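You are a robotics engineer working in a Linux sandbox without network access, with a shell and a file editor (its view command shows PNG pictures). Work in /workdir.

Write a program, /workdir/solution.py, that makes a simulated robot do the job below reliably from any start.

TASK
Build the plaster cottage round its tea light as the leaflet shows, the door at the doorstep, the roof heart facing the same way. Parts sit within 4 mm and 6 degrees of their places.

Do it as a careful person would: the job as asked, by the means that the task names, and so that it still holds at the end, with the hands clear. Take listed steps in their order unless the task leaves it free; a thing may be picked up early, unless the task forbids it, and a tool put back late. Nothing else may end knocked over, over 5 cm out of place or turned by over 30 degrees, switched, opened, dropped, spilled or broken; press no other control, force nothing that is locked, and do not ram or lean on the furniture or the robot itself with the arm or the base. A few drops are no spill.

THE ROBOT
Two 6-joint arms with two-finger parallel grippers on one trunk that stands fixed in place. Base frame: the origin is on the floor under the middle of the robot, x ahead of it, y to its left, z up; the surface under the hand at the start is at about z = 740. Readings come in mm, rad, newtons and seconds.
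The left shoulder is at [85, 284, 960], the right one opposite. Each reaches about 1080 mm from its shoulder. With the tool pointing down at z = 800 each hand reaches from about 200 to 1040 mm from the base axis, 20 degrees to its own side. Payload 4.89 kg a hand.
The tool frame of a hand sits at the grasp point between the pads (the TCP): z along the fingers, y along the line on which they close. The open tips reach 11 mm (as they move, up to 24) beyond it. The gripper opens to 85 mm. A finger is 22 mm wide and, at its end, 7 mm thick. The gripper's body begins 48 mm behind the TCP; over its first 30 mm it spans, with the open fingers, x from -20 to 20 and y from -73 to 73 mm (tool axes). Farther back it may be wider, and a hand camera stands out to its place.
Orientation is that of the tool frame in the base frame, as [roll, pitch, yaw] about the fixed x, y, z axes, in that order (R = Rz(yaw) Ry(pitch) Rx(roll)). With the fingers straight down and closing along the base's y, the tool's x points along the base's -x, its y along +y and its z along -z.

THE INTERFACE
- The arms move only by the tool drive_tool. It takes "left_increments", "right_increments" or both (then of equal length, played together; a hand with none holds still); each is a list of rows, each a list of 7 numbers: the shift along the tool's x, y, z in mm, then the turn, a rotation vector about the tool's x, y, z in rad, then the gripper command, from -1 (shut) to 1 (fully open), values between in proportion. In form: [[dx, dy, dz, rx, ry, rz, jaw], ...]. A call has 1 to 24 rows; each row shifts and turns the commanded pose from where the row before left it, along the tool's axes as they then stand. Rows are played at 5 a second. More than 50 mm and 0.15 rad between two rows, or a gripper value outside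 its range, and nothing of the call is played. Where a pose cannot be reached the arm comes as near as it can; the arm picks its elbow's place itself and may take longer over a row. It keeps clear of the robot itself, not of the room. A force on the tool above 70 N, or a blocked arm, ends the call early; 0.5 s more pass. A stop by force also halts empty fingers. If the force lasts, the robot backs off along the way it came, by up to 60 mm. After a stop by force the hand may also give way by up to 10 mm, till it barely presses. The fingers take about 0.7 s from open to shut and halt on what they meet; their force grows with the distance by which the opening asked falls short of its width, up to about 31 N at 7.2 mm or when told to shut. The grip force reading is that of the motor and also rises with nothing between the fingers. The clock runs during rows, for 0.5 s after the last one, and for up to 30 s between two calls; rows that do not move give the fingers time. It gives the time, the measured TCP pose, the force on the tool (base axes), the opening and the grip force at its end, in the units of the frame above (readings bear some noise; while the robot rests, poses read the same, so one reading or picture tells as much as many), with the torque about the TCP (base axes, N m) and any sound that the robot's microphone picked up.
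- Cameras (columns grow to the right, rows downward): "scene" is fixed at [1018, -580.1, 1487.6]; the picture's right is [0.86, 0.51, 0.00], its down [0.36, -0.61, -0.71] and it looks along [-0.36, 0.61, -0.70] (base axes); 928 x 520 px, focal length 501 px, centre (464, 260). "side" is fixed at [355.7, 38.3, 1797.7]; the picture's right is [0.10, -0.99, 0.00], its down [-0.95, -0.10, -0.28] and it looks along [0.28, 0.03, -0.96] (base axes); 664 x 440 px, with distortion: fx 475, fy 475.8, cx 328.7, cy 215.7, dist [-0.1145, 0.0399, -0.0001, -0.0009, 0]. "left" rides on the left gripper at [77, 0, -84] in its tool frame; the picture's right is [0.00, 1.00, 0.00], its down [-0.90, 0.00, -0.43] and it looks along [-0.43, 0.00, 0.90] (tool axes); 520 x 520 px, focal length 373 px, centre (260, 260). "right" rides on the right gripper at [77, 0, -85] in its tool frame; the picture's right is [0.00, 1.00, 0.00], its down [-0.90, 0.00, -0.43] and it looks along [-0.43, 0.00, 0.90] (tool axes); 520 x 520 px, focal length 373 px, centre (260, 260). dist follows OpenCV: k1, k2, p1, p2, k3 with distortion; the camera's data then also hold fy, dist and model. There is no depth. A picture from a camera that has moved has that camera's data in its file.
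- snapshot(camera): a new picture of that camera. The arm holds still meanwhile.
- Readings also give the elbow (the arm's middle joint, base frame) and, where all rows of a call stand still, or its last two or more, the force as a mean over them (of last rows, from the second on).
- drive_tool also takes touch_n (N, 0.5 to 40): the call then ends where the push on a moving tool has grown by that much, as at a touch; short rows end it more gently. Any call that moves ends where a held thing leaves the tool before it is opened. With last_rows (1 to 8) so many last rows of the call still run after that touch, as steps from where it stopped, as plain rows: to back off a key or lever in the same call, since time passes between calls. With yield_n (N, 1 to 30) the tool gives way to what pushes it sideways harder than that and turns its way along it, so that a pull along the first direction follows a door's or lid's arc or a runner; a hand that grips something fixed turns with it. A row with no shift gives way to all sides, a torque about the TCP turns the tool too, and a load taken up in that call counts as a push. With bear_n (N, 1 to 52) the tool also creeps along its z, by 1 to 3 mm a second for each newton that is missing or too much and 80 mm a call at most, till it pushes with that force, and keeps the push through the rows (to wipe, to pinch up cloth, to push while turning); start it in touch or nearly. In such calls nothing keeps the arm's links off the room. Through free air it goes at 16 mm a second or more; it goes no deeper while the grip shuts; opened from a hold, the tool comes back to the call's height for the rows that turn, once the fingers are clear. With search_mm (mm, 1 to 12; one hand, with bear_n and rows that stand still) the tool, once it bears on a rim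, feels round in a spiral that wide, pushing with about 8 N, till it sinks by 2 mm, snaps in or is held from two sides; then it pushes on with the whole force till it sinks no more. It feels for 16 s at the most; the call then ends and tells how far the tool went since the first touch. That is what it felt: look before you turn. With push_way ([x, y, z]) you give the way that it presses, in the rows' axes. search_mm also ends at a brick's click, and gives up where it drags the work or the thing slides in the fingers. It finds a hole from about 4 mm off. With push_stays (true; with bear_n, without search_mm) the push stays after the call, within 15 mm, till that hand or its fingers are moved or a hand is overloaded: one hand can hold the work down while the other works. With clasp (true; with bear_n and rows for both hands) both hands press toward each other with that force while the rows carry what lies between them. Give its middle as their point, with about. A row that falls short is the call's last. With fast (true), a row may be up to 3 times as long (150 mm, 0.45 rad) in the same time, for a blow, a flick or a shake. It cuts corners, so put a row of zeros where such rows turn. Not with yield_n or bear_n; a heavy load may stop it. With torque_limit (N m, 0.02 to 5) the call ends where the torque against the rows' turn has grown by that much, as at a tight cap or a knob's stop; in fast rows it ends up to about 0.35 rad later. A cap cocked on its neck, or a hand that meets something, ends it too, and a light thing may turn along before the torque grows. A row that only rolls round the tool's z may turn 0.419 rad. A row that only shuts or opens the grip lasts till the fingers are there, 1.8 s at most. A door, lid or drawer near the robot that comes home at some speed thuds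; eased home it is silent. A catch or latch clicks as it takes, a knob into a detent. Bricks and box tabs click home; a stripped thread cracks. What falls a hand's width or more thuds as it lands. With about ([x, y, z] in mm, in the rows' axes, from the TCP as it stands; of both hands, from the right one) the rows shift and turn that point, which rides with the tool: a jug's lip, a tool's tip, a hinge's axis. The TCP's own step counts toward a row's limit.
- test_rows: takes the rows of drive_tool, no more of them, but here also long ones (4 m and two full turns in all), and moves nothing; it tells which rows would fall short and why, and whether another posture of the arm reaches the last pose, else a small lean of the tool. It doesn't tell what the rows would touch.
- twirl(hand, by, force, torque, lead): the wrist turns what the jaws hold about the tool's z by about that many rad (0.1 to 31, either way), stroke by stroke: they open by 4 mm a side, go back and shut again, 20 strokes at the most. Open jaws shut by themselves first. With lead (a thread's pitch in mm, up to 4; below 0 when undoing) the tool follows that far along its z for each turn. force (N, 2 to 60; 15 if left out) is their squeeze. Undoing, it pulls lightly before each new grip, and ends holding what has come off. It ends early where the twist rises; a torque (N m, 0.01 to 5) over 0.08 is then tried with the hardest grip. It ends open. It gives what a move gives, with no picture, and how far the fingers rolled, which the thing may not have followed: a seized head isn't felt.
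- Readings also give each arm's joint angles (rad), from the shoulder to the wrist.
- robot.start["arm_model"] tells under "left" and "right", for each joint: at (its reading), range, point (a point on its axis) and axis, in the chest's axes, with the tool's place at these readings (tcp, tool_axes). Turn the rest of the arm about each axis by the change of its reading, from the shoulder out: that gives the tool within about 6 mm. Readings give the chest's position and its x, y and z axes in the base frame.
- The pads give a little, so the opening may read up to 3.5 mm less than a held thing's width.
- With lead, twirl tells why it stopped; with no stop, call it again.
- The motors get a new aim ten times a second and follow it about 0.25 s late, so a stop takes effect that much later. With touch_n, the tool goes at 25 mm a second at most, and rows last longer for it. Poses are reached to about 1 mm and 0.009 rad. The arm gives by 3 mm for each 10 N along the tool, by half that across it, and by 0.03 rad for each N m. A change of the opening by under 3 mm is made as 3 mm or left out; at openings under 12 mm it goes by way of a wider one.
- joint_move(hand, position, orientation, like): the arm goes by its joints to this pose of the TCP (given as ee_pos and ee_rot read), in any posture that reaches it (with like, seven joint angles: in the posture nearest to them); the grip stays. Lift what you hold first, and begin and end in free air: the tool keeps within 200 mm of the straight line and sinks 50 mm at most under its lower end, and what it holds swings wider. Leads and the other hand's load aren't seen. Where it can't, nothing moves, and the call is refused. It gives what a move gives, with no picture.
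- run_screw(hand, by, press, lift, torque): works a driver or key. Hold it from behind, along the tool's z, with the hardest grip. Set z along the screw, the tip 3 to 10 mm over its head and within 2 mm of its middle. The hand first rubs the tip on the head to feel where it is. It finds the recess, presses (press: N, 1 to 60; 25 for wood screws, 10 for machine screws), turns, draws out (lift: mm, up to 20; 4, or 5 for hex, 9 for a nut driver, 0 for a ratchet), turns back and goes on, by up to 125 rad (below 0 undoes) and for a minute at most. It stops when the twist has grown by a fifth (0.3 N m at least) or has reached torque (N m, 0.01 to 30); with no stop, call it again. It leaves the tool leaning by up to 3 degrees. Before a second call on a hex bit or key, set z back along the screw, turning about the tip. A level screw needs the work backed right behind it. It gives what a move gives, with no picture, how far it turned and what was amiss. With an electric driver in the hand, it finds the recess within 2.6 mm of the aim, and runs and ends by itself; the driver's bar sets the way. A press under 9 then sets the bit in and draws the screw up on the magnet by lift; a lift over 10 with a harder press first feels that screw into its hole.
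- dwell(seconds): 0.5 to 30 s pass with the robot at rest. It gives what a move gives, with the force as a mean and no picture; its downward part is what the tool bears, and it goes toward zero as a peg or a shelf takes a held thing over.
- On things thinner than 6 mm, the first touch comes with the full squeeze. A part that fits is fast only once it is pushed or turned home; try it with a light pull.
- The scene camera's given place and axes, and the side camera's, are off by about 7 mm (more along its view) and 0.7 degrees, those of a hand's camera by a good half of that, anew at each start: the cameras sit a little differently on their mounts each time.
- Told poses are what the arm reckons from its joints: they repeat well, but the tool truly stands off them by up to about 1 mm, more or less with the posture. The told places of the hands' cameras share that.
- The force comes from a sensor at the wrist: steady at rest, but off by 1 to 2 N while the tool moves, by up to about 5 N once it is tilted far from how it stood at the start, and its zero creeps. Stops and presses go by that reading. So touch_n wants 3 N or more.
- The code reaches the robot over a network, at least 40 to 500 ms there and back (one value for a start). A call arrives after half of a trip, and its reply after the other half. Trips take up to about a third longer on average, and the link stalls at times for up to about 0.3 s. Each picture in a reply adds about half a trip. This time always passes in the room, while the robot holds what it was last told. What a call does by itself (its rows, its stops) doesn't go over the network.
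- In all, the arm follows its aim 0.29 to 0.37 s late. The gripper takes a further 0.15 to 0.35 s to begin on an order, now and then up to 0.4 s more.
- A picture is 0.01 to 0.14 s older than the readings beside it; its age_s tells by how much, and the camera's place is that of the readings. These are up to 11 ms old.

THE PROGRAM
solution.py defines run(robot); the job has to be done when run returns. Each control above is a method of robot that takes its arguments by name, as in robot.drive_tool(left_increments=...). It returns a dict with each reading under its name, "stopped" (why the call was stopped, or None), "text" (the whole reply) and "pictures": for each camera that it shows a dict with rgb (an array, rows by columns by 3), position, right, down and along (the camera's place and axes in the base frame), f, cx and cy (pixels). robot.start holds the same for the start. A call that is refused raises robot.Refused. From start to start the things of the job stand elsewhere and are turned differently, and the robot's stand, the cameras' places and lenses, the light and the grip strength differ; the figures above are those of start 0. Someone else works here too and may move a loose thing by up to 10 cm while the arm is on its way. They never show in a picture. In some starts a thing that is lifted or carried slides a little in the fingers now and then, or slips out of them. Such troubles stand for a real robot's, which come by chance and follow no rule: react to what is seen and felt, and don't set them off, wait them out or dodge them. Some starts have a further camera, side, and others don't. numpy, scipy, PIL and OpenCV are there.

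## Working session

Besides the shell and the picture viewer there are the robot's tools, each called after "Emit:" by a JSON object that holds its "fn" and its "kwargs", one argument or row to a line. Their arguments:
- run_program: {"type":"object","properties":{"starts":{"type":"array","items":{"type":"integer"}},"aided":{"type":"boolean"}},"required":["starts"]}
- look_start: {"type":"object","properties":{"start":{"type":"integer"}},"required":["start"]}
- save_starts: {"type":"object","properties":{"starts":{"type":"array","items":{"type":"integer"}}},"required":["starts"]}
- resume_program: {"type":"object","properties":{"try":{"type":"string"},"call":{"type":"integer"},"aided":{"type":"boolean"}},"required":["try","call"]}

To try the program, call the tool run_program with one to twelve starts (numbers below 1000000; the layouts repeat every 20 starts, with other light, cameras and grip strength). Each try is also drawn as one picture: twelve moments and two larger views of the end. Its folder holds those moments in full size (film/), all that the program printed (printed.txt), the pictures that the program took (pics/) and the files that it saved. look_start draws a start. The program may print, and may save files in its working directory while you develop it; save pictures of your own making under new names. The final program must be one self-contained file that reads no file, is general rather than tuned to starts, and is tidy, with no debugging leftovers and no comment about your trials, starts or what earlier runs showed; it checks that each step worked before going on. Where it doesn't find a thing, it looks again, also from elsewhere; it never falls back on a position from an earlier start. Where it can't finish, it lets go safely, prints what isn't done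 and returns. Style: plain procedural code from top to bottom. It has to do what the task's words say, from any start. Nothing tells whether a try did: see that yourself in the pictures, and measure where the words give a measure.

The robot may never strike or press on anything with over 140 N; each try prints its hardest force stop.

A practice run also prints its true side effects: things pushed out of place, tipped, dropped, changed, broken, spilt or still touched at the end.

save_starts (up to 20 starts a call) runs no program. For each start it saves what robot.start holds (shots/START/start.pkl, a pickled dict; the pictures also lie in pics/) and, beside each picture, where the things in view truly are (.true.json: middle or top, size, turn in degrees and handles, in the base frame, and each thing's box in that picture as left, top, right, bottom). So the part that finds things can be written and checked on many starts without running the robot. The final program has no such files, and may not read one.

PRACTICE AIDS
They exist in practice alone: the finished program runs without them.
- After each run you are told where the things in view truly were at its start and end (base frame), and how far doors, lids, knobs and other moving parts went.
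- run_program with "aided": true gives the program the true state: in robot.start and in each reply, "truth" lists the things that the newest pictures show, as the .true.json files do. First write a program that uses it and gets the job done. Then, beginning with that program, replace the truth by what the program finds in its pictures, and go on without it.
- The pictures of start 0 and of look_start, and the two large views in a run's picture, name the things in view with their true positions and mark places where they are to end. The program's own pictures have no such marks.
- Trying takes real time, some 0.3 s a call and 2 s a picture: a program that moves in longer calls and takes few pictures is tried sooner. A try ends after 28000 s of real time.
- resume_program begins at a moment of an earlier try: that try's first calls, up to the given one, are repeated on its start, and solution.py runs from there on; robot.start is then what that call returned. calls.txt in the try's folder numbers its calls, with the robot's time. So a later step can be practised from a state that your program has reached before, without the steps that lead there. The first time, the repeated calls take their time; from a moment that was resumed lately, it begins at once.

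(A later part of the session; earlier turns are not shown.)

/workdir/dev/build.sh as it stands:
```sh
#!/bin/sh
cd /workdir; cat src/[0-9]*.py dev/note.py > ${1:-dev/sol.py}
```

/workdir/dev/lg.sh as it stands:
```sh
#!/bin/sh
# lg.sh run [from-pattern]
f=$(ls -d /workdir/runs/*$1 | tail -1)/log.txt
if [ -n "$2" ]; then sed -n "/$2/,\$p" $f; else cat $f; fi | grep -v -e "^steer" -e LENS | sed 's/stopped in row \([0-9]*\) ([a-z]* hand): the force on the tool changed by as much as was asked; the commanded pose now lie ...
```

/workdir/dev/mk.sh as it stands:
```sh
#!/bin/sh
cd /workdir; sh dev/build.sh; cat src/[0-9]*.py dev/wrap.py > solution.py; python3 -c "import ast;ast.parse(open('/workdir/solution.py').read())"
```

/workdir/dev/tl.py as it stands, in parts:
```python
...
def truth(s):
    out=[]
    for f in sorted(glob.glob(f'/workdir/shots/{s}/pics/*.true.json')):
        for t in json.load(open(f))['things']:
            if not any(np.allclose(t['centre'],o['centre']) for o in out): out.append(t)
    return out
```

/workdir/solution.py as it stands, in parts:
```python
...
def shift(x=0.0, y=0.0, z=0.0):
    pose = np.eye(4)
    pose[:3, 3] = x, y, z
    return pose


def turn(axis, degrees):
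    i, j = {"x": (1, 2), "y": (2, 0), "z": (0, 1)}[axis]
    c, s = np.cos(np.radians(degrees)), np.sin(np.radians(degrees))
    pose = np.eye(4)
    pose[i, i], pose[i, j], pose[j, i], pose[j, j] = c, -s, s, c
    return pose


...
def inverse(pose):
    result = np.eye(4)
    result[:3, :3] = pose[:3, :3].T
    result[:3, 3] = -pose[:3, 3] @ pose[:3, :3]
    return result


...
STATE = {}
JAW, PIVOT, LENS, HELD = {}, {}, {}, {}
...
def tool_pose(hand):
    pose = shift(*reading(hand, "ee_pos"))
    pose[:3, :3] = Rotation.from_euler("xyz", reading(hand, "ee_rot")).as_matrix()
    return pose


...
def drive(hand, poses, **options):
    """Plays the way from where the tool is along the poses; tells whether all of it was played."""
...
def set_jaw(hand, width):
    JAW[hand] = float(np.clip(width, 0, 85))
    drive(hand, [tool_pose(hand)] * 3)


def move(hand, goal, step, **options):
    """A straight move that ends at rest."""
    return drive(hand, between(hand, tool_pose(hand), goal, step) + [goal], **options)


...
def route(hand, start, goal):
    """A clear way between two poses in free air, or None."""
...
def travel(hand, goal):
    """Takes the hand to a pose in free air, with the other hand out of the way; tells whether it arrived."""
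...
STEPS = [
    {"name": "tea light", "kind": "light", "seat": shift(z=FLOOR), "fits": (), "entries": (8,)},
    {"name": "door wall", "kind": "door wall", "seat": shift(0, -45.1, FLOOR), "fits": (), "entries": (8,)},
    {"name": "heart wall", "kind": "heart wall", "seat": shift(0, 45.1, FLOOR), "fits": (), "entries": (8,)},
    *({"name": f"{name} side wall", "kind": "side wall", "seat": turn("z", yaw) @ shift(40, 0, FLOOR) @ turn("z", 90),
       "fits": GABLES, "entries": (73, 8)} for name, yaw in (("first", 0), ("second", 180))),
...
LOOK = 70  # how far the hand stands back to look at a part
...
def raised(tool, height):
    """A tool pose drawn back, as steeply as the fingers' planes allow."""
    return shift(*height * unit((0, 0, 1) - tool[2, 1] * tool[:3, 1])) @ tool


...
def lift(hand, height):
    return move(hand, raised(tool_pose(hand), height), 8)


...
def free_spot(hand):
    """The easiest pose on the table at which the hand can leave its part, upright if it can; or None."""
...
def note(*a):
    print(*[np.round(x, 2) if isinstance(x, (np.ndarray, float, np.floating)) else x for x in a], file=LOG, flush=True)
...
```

```bash
cd /workdir && dev/lg.sh 024_start7 "=== chim" | grep -v "^built" | head -14 | cut -c1-230; dev/lg.sh 024_start5 "=== heart" | grep -v -e "^built" -e "^cottage" | head -30 | cut -c1-170; dev/lg.sh 024_start29 "=== second side" | grep -v -e "^built" -e "^cottage" | head -8 | cut -c1-200;
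```

```text
===== chimney 808.6
v92 c325 pick chimney left 0.85 [ 0.42 -0.05 0. 0. 0. -0.12] 0.9
stopped left stopped in row 2 (left hand): the held thing left the tool; the commanded pose is now the measured one [668.1 101.3 783.1] [ 0. -0.6 -0.1]
v93 c329 gripped 21.2 13.8 [ 0. -0.6 -0.1] [ -0. 0. 43.38 -0. -0. -180. ]
v94 c332 held 0.91 [ 0.18 -0. -0.28 -0. 0.17 0. ] 21.2
cottage 0.94 [-0.35 -0.78 -0.36 0. 0. 0.15] 740.47
v95 c334 held 0.91 [-0.32 -0.01 -0.28 -0.02 0.17 -0. ] 21.2
cottage 0.95 [ 0.01 0. -0.05 0. 0. 0.02] 740.42
stopped left touch 9 [586.8 92.9 907.4] [-0.4 0. 0.3]
lowered (0, 0) -0.22 [-0.4 0. 0.3] [ 0.01 -0.07 0. ] [-0.64 0.11 -0.22 -0.02 0.06 -0.1 ]
v96 c343 v97 c346 v98 c349 cottage 0.92 [-0.01 -0.03 0.28 0. 0. 0.01] 740.7
inspect chimney 0.84 [0.31 0.49 0. 0. 0. 0.02]
v99 c352 v100 c354 v101 c356 v102 c358 v103 c360 built door wall 0.94 0.94 [-0.05 -0.61 -0.1 0.1 0.09 0.08]
end 918.3
===== heart wall 304.1
v39 c115 pick heart wall left 0.99 [ 0.68 0.08 0. 0. 0. -0.02] 1.18
v40 c119 gripped 10.0 21.7 [-0.8 0.4 -0.1] [-11.68 0. 85.62 0. -9. 0. ]
v41 c123 v42 c126 second look 0.78 0.86 0.87 [-0.16 0.31 1.63 0.12 2.57 0.09]
held 0.87 SLID [-0.19 0.31 1.63 0.12 2.85 0.09] 10.0
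v43 c128 v44 c131 second look 0.79 0.92 0.94 [ 0.43 -0.1 7.05 -0.03 6.33 -0.03]
held 0.94 SLID [0.42 0.19 8.71 0.2 9.2 0.12] 10.0
!! insert failed 10.0 [763.9 111.1 867. ]
v45 c133 held 0.97 SLID [0.38 0.19 8.8 0.18 9.21 0.1 ] 10.0
v46 c137 held 1.0 SLID [0.38 0.19 8.81 0.16 9.21 0.1 ] 10.0
stopped left touch 24 [554.9 -0.1 834.1] [-0.5 0.1 1.3]
set down True [-1.12 0.25 0.63 -0.05 -0.05 -0.14] [-0.5 0.1 1.3]
v47 c147 v48 c149 v49 c151 v50 c153 v51 c155 v52 c157 v53 c160 v54 c162 v55 c164 v56 c166 v57 c168 v58 c170 cottage 0.95 [-0.4 -0.27 -0.23 0. 0. -0.17] 740.21
stock [('base', 719.0, 98.0, 0.5), ('leaflet', 1022.0, 141.0, 0.86), ('leaflet', 1036.0, -574.0, 0.86), ('rack', 669.0, 327.0, 0.88), ('side wall', 625.0, 388.0, 0.98), (
missing []
v59 c173 v60 c175 v61 c177 v62 c179 v63 c181 cottage 0.95 [ 0.08 0.1 -0.04 0. 0. 0.1 ] 740.17
doorstep 0.92 0.3
===== heart wall 482.1
v64 c184 pick heart wall left 0.97 [-0.95 -0.07 0. 0. 0. -0.02] 0.89
v65 c188 gripped 10.0 20.8 [-0.3 0.8 0.5] [ 11.68 0. 85.62 -14.12 0. -179.45]
v66 c191 held 0.95 [-0.4 -0. 0.44 -0. -0.12 -0. ] 10.0
v67 c193 held 0.94 [-0.4 0.23 0.44 0.1 -0.12 -0.22] 10.0
stopped left touch 11 [763.8 109.3 844. ] [-0.4 0.1 -0.6]
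lowered (0, 0) 5.66 [-0.4 0.1 -0.6] [-0.07 0. 0.06] [-0.12 0.16 5.66 -0.02 -0.29 0.16]
v68 c205 held 0.9 [-0.43 0.24 0.44 0.15 -0.12 -0.24] 10.0
stopped left touch 7 [764.6 109.4 838. ] [0.2 0.6 0.8]
lowered (0, 0) -0.25 [0.2 0.6 0.8] [ 0.01 -0.01 0.03] [ 0.14 -0.63 -0.25 -0.04 -0.4 0.24]
v69 c217 v70 c219 v71 c222 cottage 0.95 [-0.03 -0.09 0.12 0. 0. 0.08] 740.3
inspect heart wall 0.92 [-0.46 0.1 0. 0. 0. -0.08]
===== first side wall 566.1
===== second side wall 448.0
v55 c197 pick side wall left 1.0 [-0.25 0.01 0. 0. 0. 0.08] 0.54
v56 c201 gripped 9.9 17.5 [ 0.6 -0.3 0.5] [ -0. 0. 66.75 -0. -0. -180. ]
stopped left stopped in row 7 (left hand): the held thing left the tool; the commanded pose is now the measured one [578.9 375.7 855.8] [ 0.8 -0.7 0.3]
v57 c208 v58 c210 v59 c212 v60 c214 v61 c216 v62 c218 v63 c221 v64 c223 v65 c225 v66 c227 v67 c229 v68 c231 cottage 0.9 [ 0.22 -0.69 0.42 0. 0. 0.03] 740.94
stock [('base', 586.0, 12.0, 0.61), ('leaflet', 983.0, 94.0, 0.84), ('leaflet', 984.0, -622.0, 0.78), ('rack', 624.0, 318.0, 0.89), ('side wall', 579.0, 376.0, 0.96), ('slab', 784.0, 196.0, 
missing []
v69 c234 v70 c236 v71 c238 v72 c240 v73 c242 cottage 0.9 [-0.16 0.46 -0.64 0. 0. 0. ] 740.3
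```

```bash
cd /workdir/dev && cat > sab.py <<'EOF'


# practice only: lets parts fall on purpose, to exercise the recovery
_insert, _inspect = insert, inspect
PLAN = {}
def fall(hand):
    w = JAW[hand]; set_jaw(hand, w + 12); drive(hand, [tool_pose(hand)] * 3); set_jaw(hand, w)
def insert(hand, step):
    mode = PLAN.get(step["name"])
    if mode not in ("flat", "over", "mid", "beside"): return _insert(hand, step)
    del PLAN[step["name"]]
    hold = HELD[hand]; r = np.random.default_rng(int(STATE["reading"]["time"]))
    goal = shift(z=step["entries"][0] + 22 + hold["sag"]) @ hold["grasp"]["target"] @ inverse(hold["pose"])
    if mode == "flat":
        goal = shift(z=60) @ free_spot(hand) @ inverse(hold["pose"]) @ turn("x", r.choice([-30, 30]))
    elif mode in ("mid", "beside"):
        way = route(hand, tool_pose(hand), goal)
        d = np.array([np.linalg.norm((p - goal)[:2, 3]) for p in way])
        goal = way[np.abs(d - (r.uniform(100, 200) if mode == "mid" else r.uniform(30, 80))).argmin()]
    else:
        goal = shift(*r.uniform(-8, 8, 2), 5) @ goal
    travel(hand, goal); note("!! SAB", mode); fall(hand)
    return False
def inspect(hand, thing, step):
    if PLAN.get(step["name"]) == "tip":
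        del PLAN[step["name"]]
        top = raised(tool_pose(hand), -LOOK); set_jaw(hand, 19); move(hand, top, 8)
        move(hand, top @ shift(y=22), 2); note("!! SAB tip"); set_jaw(hand, 40); lift(hand, LOOK); set_jaw(hand, 85)
    return _inspect(hand, thing, step)
_run2 = run
def run(robot):
    c = next(t["centre"] for t in robot.start["truth"] if t["name"] == "cottage base")
    PLAN.update(min(SAB, key=lambda s: np.hypot(s[0] - c[0], s[1] - c[1]))[2])
    _run2(robot)
EOF
cat > mksab.py <<'EOF'
"""mksab.py 'layout:dw=flat,rh=over' ..."""
import os
os.system('sh /workdir/dev/mk.sh')
from tl import *
short={''.join(w[0] for w in s['name'].split()):s['name'] for s in STEPS}
out=[]
for a in sys.argv[1:]:
    s,p=a.split(':'); c=next(t['centre'] for t in truth(int(s)%20) if t['name']=='cottage base')
    out.append((c[0],c[1],{short[x.split('=')[0]]:x.split('=')[1] for x in p.split(',')}))
open('/workdir/solution.py','a').write(open('/workdir/dev/sab.py').read()+f'SAB = {out!r}\n')
print([o[:2] for o in out])
EOF
python3 mksab.py 40:dw=flat,rh=flat 41:fsw=flat,c=flat 42:hw=over,rb=over 43:tl=flat,frs=over 44:dw=tip,ssw=over 46:hw=mid,rh=over 48:fsw=beside,c=over 50:srs=beside,tl=over
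```

```text
[(834.0, 24.0), (706.0, 56.0), (623.0, 54.0), (659.0, 43.0), (663.0, 58.0), (769.0, 147.0), (626.0, 25.0), (432.0, 34.0)]
```

Emit:
{"fn": "run_program", "kwargs": {
  "starts": [40,41,42,43,44,46,48,50],
  "aided": true
}}

```text
start 40: the program ran to its end; ended at 1162 s after 431 calls; force stops 0; side effects: none; picture: runs/025_start40/film.png
truly, at the start (base frame, mm): cottage base middle [834.0, 24.0, 752.0], turned 2.0 degrees; battery tea light middle [884.0, -121.0, 759.0], turned -161.0 degrees; cottage heart wall middle [788.0, 371.0, 810.0], turned -91.0 degrees; cottage door wall middle [787.0, 239.0, 810.0], turned -91.0 degrees; cottage side wall middle [718.0, 372.0, 780.0], turned -91.0 degrees; cottage side wall middle [717.0, 240.0, 780.0], turned -91.0 degrees; cottage roof slab middle [576.0, 33.0, 754.0], turned -171.0 degrees; cottage roof slab middle [634.0, -122.0, 754.0], turned 98.0 degrees; cottage ridge beam middle [707.0, -200.0, 746.0], turned -104.0 degrees; cottage chimney middle [737.0, -273.0, 756.0], turned -17.0 degrees; cottage roof heart middle [994.0, -234.0, 764.0], turned 175.0 degrees; pink mould half middle [669.0, -417.0, 750.0], turned -87.0 degrees; wall rack middle [752.0, 306.0, 749.0], turned -91.0 degrees; blue mould half middle [769.0, -417.0, 749.0], turned -87.0 degrees
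truly, at the end (base frame, mm): cottage base middle [834.0, 24.0, 752.0], turned 2.0 degrees; battery tea light middle [834.0, 23.0, 771.0], turned -143.0 degrees; cottage heart wall middle [788.0, 371.0, 810.0], turned -91.0 degrees; cottage door wall middle [563.0, 180.0, 745.0], turned 95.0 degrees; cottage side wall middle [718.0, 372.0, 780.0], turned -91.0 degrees; cottage side wall middle [717.0, 240.0, 780.0], turned -91.0 degrees; cottage roof slab middle [576.0, 33.0, 754.0], turned -171.0 degrees; cottage roof slab middle [634.0, -122.0, 754.0], turned 98.0 degrees; cottage ridge beam middle [707.0, -200.0, 746.0], turned -104.0 degrees; cottage chimney middle [737.0, -273.0, 756.0], turned -17.0 degrees; cottage roof heart middle [994.0, -234.0, 764.0], turned 175.0 degrees
Not done: door wall, heart wall, first side wall, second side wall, first roof slab, second roof slab, ridge beam, roof heart, chimney

start 41: the program ran to its end; ended at 1560 s after 623 calls; force stops 0; side effects: none; picture: runs/025_start41/film.png
truly, at the start (base frame, mm): cottage base middle [706.0, 56.0, 752.0], turned -80.0 degrees; battery tea light middle [844.0, -92.0, 759.0], turned 114.0 degrees; cottage heart wall middle [715.0, 384.0, 810.0], turned -115.0 degrees; cottage door wall middle [659.0, 264.0, 810.0], turned -115.0 degrees; cottage side wall middle [652.0, 414.0, 780.0], turned -115.0 degrees; cottage side wall middle [595.0, 294.0, 780.0], turned -115.0 degrees; cottage roof slab middle [676.0, -71.0, 754.0], turned -92.0 degrees; cottage roof slab middle [528.0, -179.0, 754.0], turned 109.0 degrees; cottage ridge beam middle [693.0, -220.0, 746.0], turned -98.0 degrees; cottage chimney middle [556.0, 5.0, 756.0], turned 8.0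 degrees; cottage roof heart middle [850.0, -173.0, 764.0], turned -95.0 degrees; wall rack middle [655.0, 339.0, 749.0], turned -115.0 degrees; blue mould half middle [719.0, -417.0, 749.0], turned -87.0 degrees; pink mould half middle [619.0, -417.0, 750.0], turned -87.0 degrees; cottage leaflet middle [926.0, 176.0, 873.0], turned -88.0 degrees; clamp bar middle [774.0, -622.0, 756.0], turned -90.0 degrees
truly, at the end (base frame, mm): cottage base middle [706.0, 56.0, 752.0], turned -80.0 degrees; battery tea light middle [706.0, 57.0, 771.0], turned 125.0 degrees; cottage heart wall middle [751.0, 64.0, 814.0], turned 100.0 degrees; cottage door wall middle [661.0, 49.0, 814.0], turned 100.0 degrees; cottage side wall middle [698.0, 95.0, 784.0], turned -170.0 degrees; cottage side wall middle [713.0, 17.0, 784.0], turned -170.0 degrees; cottage roof slab middle [713.0, 23.0, 838.0], turned -80.0 degrees; cottage roof slab middle [700.0, 90.0, 838.0], turned 100.0 degrees; cottage ridge beam middle [706.0, 56.0, 858.0], turned -80.0 degrees; cottage chimney middle [751.0, 64.0, 880.0], turned -57.0 degrees; cottage roof heart middle [661.0, 49.0, 888.0], turned -80.0 degrees; pink mould half middle [619.0, -417.0, 750.0], turned -87.0 degrees
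The cottage is built.

start 42: the program ran to its end; ended at 1260 s after 456 calls; force stops 0; side effects: none; picture: runs/025_start42/film.png
truly, at the start (base frame, mm): cottage base middle [623.0, 55.0, 752.0], turned -93.0 degrees; battery tea light middle [804.0, -1.0, 759.0], turned 8.0 degrees; cottage heart wall middle [716.0, 372.0, 810.0], turned -81.0 degrees; cottage door wall middle [738.0, 242.0, 810.0], turned -81.0 degrees; cottage side wall middle [647.0, 361.0, 780.0], turned -81.0 degrees; cottage side wall middle [669.0, 230.0, 780.0], turned -81.0 degrees; cottage roof slab middle [777.0, -80.0, 754.0], turned 99.0 degrees; cottage roof slab middle [832.0, -296.0, 754.0], turned -110.0 degrees; cottage ridge beam middle [615.0, -103.0, 746.0], turned 53.0 degrees; cottage chimney middle [665.0, -264.0, 756.0], turned 150.0 degrees; cottage roof heart middle [725.0, -204.0, 764.0], turned 39.0 degrees; blue mould half middle [719.0, -417.0, 749.0], turned -87.0 degrees; pink mould half middle [619.0, -417.0, 750.0], turned -87.0 degrees; wall rack middle [693.0, 301.0, 749.0], turned -81.0 degrees; cottage leaflet middle [973.0, 76.0, 873.0], turned -90.0 degrees
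truly, at the end (base frame, mm): cottage base middle [623.0, 55.0, 752.0], turned -93.0 degrees; battery tea light middle [623.0, 55.0, 771.0], turned 5.0 degrees; cottage heart wall middle [732.0, 51.0, 757.0], turned 92.0 degrees; cottage door wall middle [578.0, 57.0, 814.0], turned -93.0 degrees; cottage side wall middle [647.0, 361.0, 780.0], turned -81.0 degrees; cottage side wall middle [669.0, 230.0, 780.0], turned -81.0 degrees; cottage roof slab middle [777.0, -80.0, 754.0], turned 99.0 degrees; cottage roof slab middle [832.0, -296.0, 754.0], turned -110.0 degrees; cottage ridge beam middle [615.0, -103.0, 746.0], turned 53.0 degrees; cottage chimney middle [665.0, -264.0, 756.0], turned 150.0 degrees; cottage roof heart middle [725.0, -204.0, 764.0], turned 39.0 degrees; pink mould half middle [619.0, -417.0, 750.0], turned -87.0 degrees
Not done: heart wall, first side wall, second side wall, first roof slab, second roof slab, ridge beam, roof heart, chimney

start 43: the program ran to its end; ended at 1254 s after 483 calls; force stops 0; side effects: none; picture: runs/025_start43/film.png
truly, at the start (base frame, mm): cottage base middle [659.0, 43.0, 752.0], turned -86.0 degrees; battery tea light middle [797.0, 47.0, 759.0], turned -176.0 degrees; cottage heart wall middle [675.0, 390.0, 810.0], turned -106.0 degrees; cottage door wall middle [639.0, 263.0, 810.0], turned -106.0 degrees; cottage side wall middle [607.0, 408.0, 780.0], turned -106.0 degrees; cottage side wall middle [572.0, 281.0, 780.0], turned -106.0 degrees; cottage roof slab middle [596.0, -81.0, 754.0], turned -96.0 degrees; cottage roof slab middle [665.0, -212.0, 754.0], turned 96.0 degrees; cottage ridge beam middle [789.0, -138.0, 746.0], turned -29.0 degrees; cottage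 chimney middle [487.0, -244.0, 756.0], turned 111.0 degrees; cottage roof heart middle [799.0, -294.0, 764.0], turned -36.0 degrees; wall rack middle [623.0, 336.0, 749.0], turned -106.0 degrees; pink mould half middle [619.0, -417.0, 750.0], turned -87.0 degrees
truly, at the end (base frame, mm): cottage base middle [659.0, 43.0, 752.0], turned -86.0 degrees; battery tea light middle [659.0, 43.0, 771.0], turned 177.0 degrees; cottage heart wall middle [703.0, 47.0, 814.0], turned 94.0 degrees; cottage door wall middle [613.0, 41.0, 814.0], turned 93.0 degrees; cottage side wall middle [661.0, 3.0, 784.0], turned -176.0 degrees; cottage side wall middle [656.0, 83.0, 784.0], turned -176.0 degrees; cottage roof slab middle [661.0, 10.0, 838.0], turned 94.0 degrees; cottage roof slab middle [656.0, 78.0, 838.0], turned 94.0 degrees; cottage ridge beam middle [658.0, 44.0, 858.0], turned -86.0 degrees; cottage chimney middle [704.0, 47.0, 880.0], turned 146.0 degrees; cottage roof heart middle [613.0, 41.0, 888.0], turned 94.0 degrees; pink mould half middle [619.0, -417.0, 750.0], turned -87.0 degrees; wall rack middle [623.0, 336.0, 749.0], turned -106.0 degrees
The cottage is built.

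start 44: the program ran to its end; ended at 2722 s after 982 calls; force stops 0; side effects: none; picture: runs/025_start44/film.png
truly, at the start (base frame, mm): cottage base middle [663.0, 58.0, 752.0], turned 122.0 degrees; battery tea light middle [774.0, -187.0, 759.0], turned -163.0 degrees; cottage heart wall middle [671.0, 366.0, 810.0], turned -117.0 degrees; cottage door wall middle [611.0, 249.0, 810.0], turned -117.0 degrees; cottage side wall middle [609.0, 398.0, 780.0], turned -117.0 degrees; cottage side wall middle [548.0, 281.0, 780.0], turned -117.0 degrees; cottage roof slab middle [508.0, -264.0, 754.0], turned 103.0 degrees; cottage roof slab middle [696.0, -89.0, 754.0], turned 93.0 degrees; cottage ridge beam middle [888.0, -254.0, 746.0], turned -59.0 degrees; cottage chimney middle [626.0, -186.0, 756.0], turned -157.0 degrees; cottage roof heart middle [699.0, -264.0, 764.0], turned 47.0 degrees; wall rack middle [610.0, 324.0, 749.0], turned -117.0 degrees; pink mould half middle [619.0, -417.0, 750.0], turned -87.0 degrees; blue mould half middle [719.0, -417.0, 749.0], turned -87.0 degrees; cottage leaflet middle [953.0, 138.0, 873.0], turned -83.0 degrees
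truly, at the end (base frame, mm): cottage base middle [665.0, 60.0, 752.0], turned 122.0 degrees; battery tea light middle [664.0, 59.0, 771.0], turned -146.0 degrees; cottage heart wall middle [616.0, 29.0, 814.0], turned 122.0 degrees; cottage door wall middle [714.0, 91.0, 814.0], turned 122.0 degrees; cottage side wall middle [643.0, 94.0, 784.0], turned -148.0 degrees; cottage side wall middle [715.0, -25.0, 758.0], turned -86.0 degrees; cottage roof slab middle [508.0, -264.0, 754.0], turned 103.0 degrees; cottage roof slab middle [696.0, -89.0, 754.0], turned 93.0 degrees; cottage ridge beam middle [888.0, -254.0, 746.0], turned -59.0 degrees; cottage chimney middle [626.0, -186.0, 756.0], turned -157.0 degrees; cottage roof heart middle [699.0, -264.0, 764.0], turned 47.0 degrees; pink mould half middle [619.0, -417.0, 750.0], turned -87.0 degrees; wall rack middle [610.0, 324.0, 749.0], turned -117.0 degrees
Not done: door wall, heart wall, second side wall, first roof slab, second roof slab, ridge beam, roof heart, chimney

start 46: the program ran to its end; ended at 944 s after 368 calls; force stops 0; side effects: none; picture: runs/025_start46/film.png
truly, at the start (base frame, mm): cottage base middle [769.0, 147.0, 752.0], turned -90.0 degrees; battery tea light middle [902.0, 106.0, 759.0], turned -145.0 degrees; cottage heart wall middle [775.0, 461.0, 810.0], turned -83.0 degrees; cottage door wall middle [791.0, 330.0, 810.0], turned -83.0 degrees; cottage side wall middle [705.0, 453.0, 780.0], turned -83.0 degrees; cottage side wall middle [722.0, 322.0, 780.0], turned -83.0 degrees; cottage roof slab middle [800.0, -45.0, 754.0], turned -77.0 degrees; cottage roof slab middle [962.0, -154.0, 754.0], turned -9.0 degrees; cottage ridge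 beam middle [669.0, -148.0, 746.0], turned -171.0 degrees; cottage chimney middle [638.0, 101.0, 756.0], turned 103.0 degrees; cottage roof heart middle [1010.0, -23.0, 764.0], turned 178.0 degrees; wall rack middle [748.0, 392.0, 749.0], turned -83.0 degrees; pink mould half middle [719.0, -317.0, 750.0], turned -87.0 degrees; blue mould half middle [819.0, -317.0, 749.0], turned -87.0 degrees
truly, at the end (base frame, mm): cottage base middle [769.0, 148.0, 752.0], turned -90.0 degrees; battery tea light middle [769.0, 147.0, 771.0], turned -146.0 degrees; cottage heart wall middle [846.0, 258.0, 756.0], turned -158.0 degrees; cottage door wall middle [724.0, 148.0, 814.0], turned -90.0 degrees; cottage side wall middle [705.0, 453.0, 780.0], turned -83.0 degrees; cottage side wall middle [722.0, 322.0, 780.0], turned -83.0 degrees; cottage roof slab middle [800.0, -45.0, 754.0], turned -77.0 degrees; cottage roof slab middle [962.0, -154.0, 754.0], turned -9.0 degrees; cottage ridge beam middle [669.0, -148.0, 746.0], turned -171.0 degrees; cottage chimney middle [638.0, 101.0, 756.0], turned 103.0 degrees; cottage roof heart middle [1010.0, -23.0, 764.0], turned 178.0 degrees
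Not done: heart wall, first side wall, second side wall, first roof slab, second roof slab, ridge beam, roof heart, chimney

start 48: the program ran to its end; ended at 1101 s after 409 calls; force stops 0; side effects: none; picture: runs/025_start48/film.png
truly, at the start (base frame, mm): cottage base middle [626.0, 25.0, 752.0], turned 29.0 degrees; battery tea light middle [765.0, -44.0, 759.0], turned 14.0 degrees; cottage heart wall middle [625.0, 365.0, 810.0], turned -70.0 degrees; cottage door wall middle [670.0, 241.0, 810.0], turned -70.0 degrees; cottage side wall middle [559.0, 342.0, 780.0], turned -70.0 degrees; cottage side wall middle [604.0, 217.0, 780.0], turned -70.0 degrees; cottage roof slab middle [807.0, -153.0, 754.0], turned 97.0 degrees; cottage roof slab middle [638.0, -149.0, 754.0], turned 81.0 degrees; cottage ridge beam middle [657.0, -239.0, 746.0], turned -70.0 degrees; cottage chimney middle [897.0, -277.0, 756.0], turned -34.0 degrees; cottage roof heart middle [752.0, -264.0, 764.0], turned -100.0 degrees; wall rack middle [614.0, 291.0, 749.0], turned -70.0 degrees; pink mould half middle [619.0, -417.0, 750.0], turned -87.0 degrees; blue mould half middle [719.0, -417.0, 749.0], turned -87.0 degrees
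truly, at the end (base frame, mm): cottage base middle [626.0, 24.0, 752.0], turned 29.0 degrees; battery tea light middle [626.0, 24.0, 771.0], turned 29.0 degrees; cottage heart wall middle [598.0, 75.0, 814.0], turned 29.0 degrees; cottage door wall middle [648.0, -16.0, 814.0], turned 29.0 degrees; cottage side wall middle [559.0, 342.0, 780.0], turned -70.0 degrees; cottage side wall middle [680.0, 42.0, 799.0], turned -139.0 degrees; cottage roof slab middle [807.0, -153.0, 754.0], turned 97.0 degrees; cottage roof slab middle [638.0, -149.0, 754.0], turned 81.0 degrees; cottage ridge beam middle [657.0, -239.0, 746.0], turned -70.0 degrees; cottage chimney middle [897.0, -277.0, 756.0], turned -34.0 degrees; cottage roof heart middle [752.0, -264.0, 764.0], turned -100.0 degrees; clamp base middle [644.0, -623.0, 774.0], turned -90.0 degrees; clamp bar middle [774.0, -623.0, 756.0], turned -90.0 degrees; clamp bar rest middle [774.0, -623.0, 746.0], turned -90.0 degrees; pink mould half middle [619.0, -417.0, 750.0], turned -87.0 degrees; blue mould half middle [719.0, -417.0, 749.0], turned -87.0 degrees
CRASH ll.__init__
scipy.spatial._qhull.QhullError: QH6214 qhull input error: not enough points(2) to construct initial simplex (need 3)

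While executing:  | qhull i Qt
Options selected for Qhull 2020.2.r 2020/08/31:
  run-id 1267892063  incidence  Qtriangulate  _pre-merge  _zero-centrum
  _maxoutside  0

start 50: the program ran to its end; ended at 1472 s after 599 calls; force stops 0; side effects: none; picture: runs/025_start50/film.png
truly, at the start (base frame, mm): cottage base middle [432.0, 34.0, 752.0], turned -141.0 degrees; battery tea light middle [728.0, -298.0, 759.0], turned -57.0 degrees; cottage heart wall middle [585.0, 408.0, 810.0], turned -81.0 degrees; cottage door wall middle [605.0, 278.0, 810.0], turned -81.0 degrees; cottage side wall middle [516.0, 398.0, 780.0], turned -81.0 degrees; cottage side wall middle [536.0, 267.0, 780.0], turned -81.0 degrees; cottage roof slab middle [666.0, -146.0, 754.0], turned -171.0 degrees; cottage roof slab middle [500.0, -131.0, 754.0], turned 97.0 degrees; cottage ridge beam middle [432.0, -220.0, 746.0], turned -106.0 degrees; cottage chimney middle [581.0, 84.0, 756.0], turned 34.0 degrees; cottage roof heart middle [628.0, -273.0, 764.0], turned -100.0 degrees; wall rack middle [560.0, 338.0, 749.0], turned -81.0 degrees; cottage leaflet middle [863.0, 71.0, 873.0], turned -86.0 degrees; pink mould half middle [519.0, -417.0, 750.0], turned -87.0 degrees; blue mould half middle [619.0, -417.0, 749.0], turned -87.0 degrees
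truly, at the end (base frame, mm): cottage base middle [432.0, 34.0, 752.0], turned -141.0 degrees; battery tea light middle [431.0, 34.0, 771.0], turned -27.0 degrees; cottage heart wall middle [460.0, -1.0, 814.0], turned -140.0 degrees; cottage door wall middle [404.0, 69.0, 814.0], turned 39.0 degrees; cottage side wall middle [463.0, 60.0, 784.0], turned 129.0 degrees; cottage side wall middle [401.0, 9.0, 784.0], turned -51.0 degrees; cottage roof slab middle [405.0, 13.0, 838.0], turned -141.0 degrees; cottage roof slab middle [472.0, -118.0, 749.0], turned -9.0 degrees; cottage ridge beam middle [432.0, -220.0, 746.0], turned -106.0 degrees; cottage chimney middle [581.0, 84.0, 756.0], turned 34.0 degrees; cottage roof heart middle [628.0, -273.0, 764.0], turned -100.0 degrees; pink mould half middle [519.0, -417.0, 750.0], turned -87.0 degrees; wall rack middle [560.0, 338.0, 749.0], turned -81.0 degrees; blue mould half middle [619.0, -417.0, 749.0], turned -87.0 degrees
Not done: second roof slab, ridge beam, roof heart, chimney
```

```bash
cd /workdir; ls; ls src dev; wc -l src/*.py; python3 dev/st.py 025 420 | head -80
```

```text
dev
pics
runs
shots
solution.py
src
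start0
dev:
2_vision_old.py
ba.py
build.sh
cal3.pkl
cams.py
diag.py
e1.py
e2.py
e3.py
e4.py
e5.py
e6.py
e7.py
e8.py
ev.py
f1.py
f2.py
f3.py
f4.py
f5.py
found0.pkl
found1.pkl
found10.pkl
found11.pkl
found12.pkl
found13.pkl
found14.pkl
found15.pkl
found16.pkl
found17.pkl
found18.pkl
found19.pkl
found2.pkl
found3.pkl
found4.pkl
found5.pkl
found6.pkl
found7.pkl
found8.pkl
found9.pkl
g1.py
g2.py
g3.py
h1.py
h2.py
h3.py
h4.py
h5.py
h6.py
holds.pkl
l1.py
lg.sh
lib0.py
m.png
m2.png
m3.png
mk.sh
mksab.py
mont.py
mv.py
mv2.py
mvc.py
n1.py
n2.py
note.py
o1.txt
o2.txt
p1.py
p2.py
p3.py
p4.py
r1.py
r2.py
r5.py
r6.py
r7.py
rect.py
sab.py
scenes0.png
scenes12.png
scenes16.png
scenes4.png
scenes8.png
sol.py
src_021
st.py
sub.py
summ.py
t1.py
t2.py
t3.py
tl.py
v.py
wrap.py
z.py

src:
1_geometry.py
2_vision.py
3_arm.py
4_find.py
5_survey.py
6_plan.py
7_handle.py
  254 src/1_geometry.py
  125 src/2_vision.py
  207 src/3_arm.py
  222 src/4_find.py
  183 src/5_survey.py
  171 src/6_plan.py
  294 src/7_handle.py
 1456 total
40  survey ds0.87/0.3|tl:.|dw:!SAB flat!!insert failed 8.1 [596! downF survey miss['door wall']ds0.9/0.27 found|dw:!rescue ('left', np.flo!DROP survey miss['door wall']ds0.91/0.29 found|dw:!rescue ('left', np.flo! survey miss['door wall']ds0.88/0.28 found|dw:!rescue ('left', np.flo! survey miss['door wall']ds0.88/0.27 found|dw:!rescue ('left', np.flo!2S[1,-0,-0]2S[1,-0,-0] downTP0.22 survey miss['door wall']ds0.9/0.29 f
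41  survey ds0.8/0.29|tl:.|dw:.|hw:.|fsw:!SAB flat!!insert failed 6.8 [465! downF survey miss['side wall']ds0.89/0.08 found|fsw:.(2)|ssw:!rescue ('right', np.fl!S[0,0,-0] downT..|frs:.|srs:DROP!insert failed 19.6 [57! downF survey ds0.88/0.07|srs:.|rb:.|rh:.|c:!SAB flat!!insert failed 20.9 [54! downF survey miss['chimney']ds0.88/0.04 found|c:!rescue ('left', np.flo!2S[-0,0,0] downF survey ds0.88/0.02|c:. t=1559.9
42  survey ds0.87/0.2|tl:.|dw:.|hw:!SAB over!!insert failed 8.2 [667!22 downF survey miss['heart wall']ds0.93/0.11!not found heart wall 0! found|hw:!rescue None! survey miss['heart wall']ds0.93/0.1!not found heart wall 0! found|hw:!rescue None! survey miss['heart wall']ds0.93/0.11!not found heart wall 0! found|hw:!rescue None! survey miss['heart wall']ds0.93/0.1!not found heart wall 0! found|hw:!rescue ('left', np.flo!D
43  survey ds0.86/0.16|tl:!SAB flat!!insert failed 35.6 [49! downF survey ds0.8/0.18|tl:.|dw:.|hw:.|fsw:..|ssw:..|frs:!SAB over!!insert failed 19.6 [66! downF survey miss['slab']ds0.83/0.17 found|frs:2S[1,1,-2].|srs:.|rb:.|rh:.|c:. t=1254.2
44  survey ds0.75/0.25|tl:.|dw:(7).!SAB tip!!doubt door wall 0.21 0!!inspect failed! survey ds0.59/0.24!doubt door wall 0.25 0! found|dw:S[0,0,0].|hw:.|fsw:..|ssw:!SAB over!!insert failed 6.9 [679! downF survey miss['side wall']ds0.59/0.2 found!doubt heart wall 0.25 !!doubt door wall 0.3 0.!!not found heart wall 0! found|dw:!rescue ('left', np.flo!P0.67 survey miss['door wall', 'heart wall', 'side wall']ds0.43/0.14!not 
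46  survey ds0.68/0.23|tl:.|dw:.|hw:!SAB mid!!insert failed 7.6 [792! downF survey ds0.85/0.26|hw:!rescue None! survey miss['heart wall']ds0.87/0.24!not found heart wall 0! found|hw:!rescue ('left', np.flo!DROP survey miss['heart wall']ds0.89/0.26 found|hw:!rescue ('left', np.flo!DROP survey ds0.87/0.22|hw:!rescue None! survey ds0.85/0.2|hw:!rescue None! t=944.0
48  survey ds0.85/0.34|tl:.|dw:.|hw:.|fsw:!SAB beside!!insert failed 7.2 [655! downF survey miss['side wall']ds0.63/0.14 found!doubt door wall 0.29 0!!doubt heart wall 0.27 ! found!not found heart wall 0!|dw:2S[-0,2,2].|hw:!rescue None! survey miss['heart wall', 'side wall']ds0.87/0.13!not found heart wall 0!!not found heart wall 0! found|hw:!rescue None! survey miss['heart wall', 'side wall']ds0.9/0.15!not found heart 
50  survey ds0.75/0.26|tl:!SAB over!!insert failed 35.5 [42! downF survey miss['light']ds0.79/0.27 found|tl:S[-0,1,0].|dw:(6)(7)2(7)(6)(7).|hw:.|fsw:..|ssw:..|frs:.|srs:!SAB beside!!insert failed 19.7 [48! downF survey miss['slab']ds0.86/0.23 found|srs:!rescue None! survey miss['slab']ds0.88/0.2 found|srs:!rescue None! survey miss['slab']ds0.89/0.19 found|srs:!rescue None! survey miss['slab']ds0.83/0.19 found|srs:!rescu
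```

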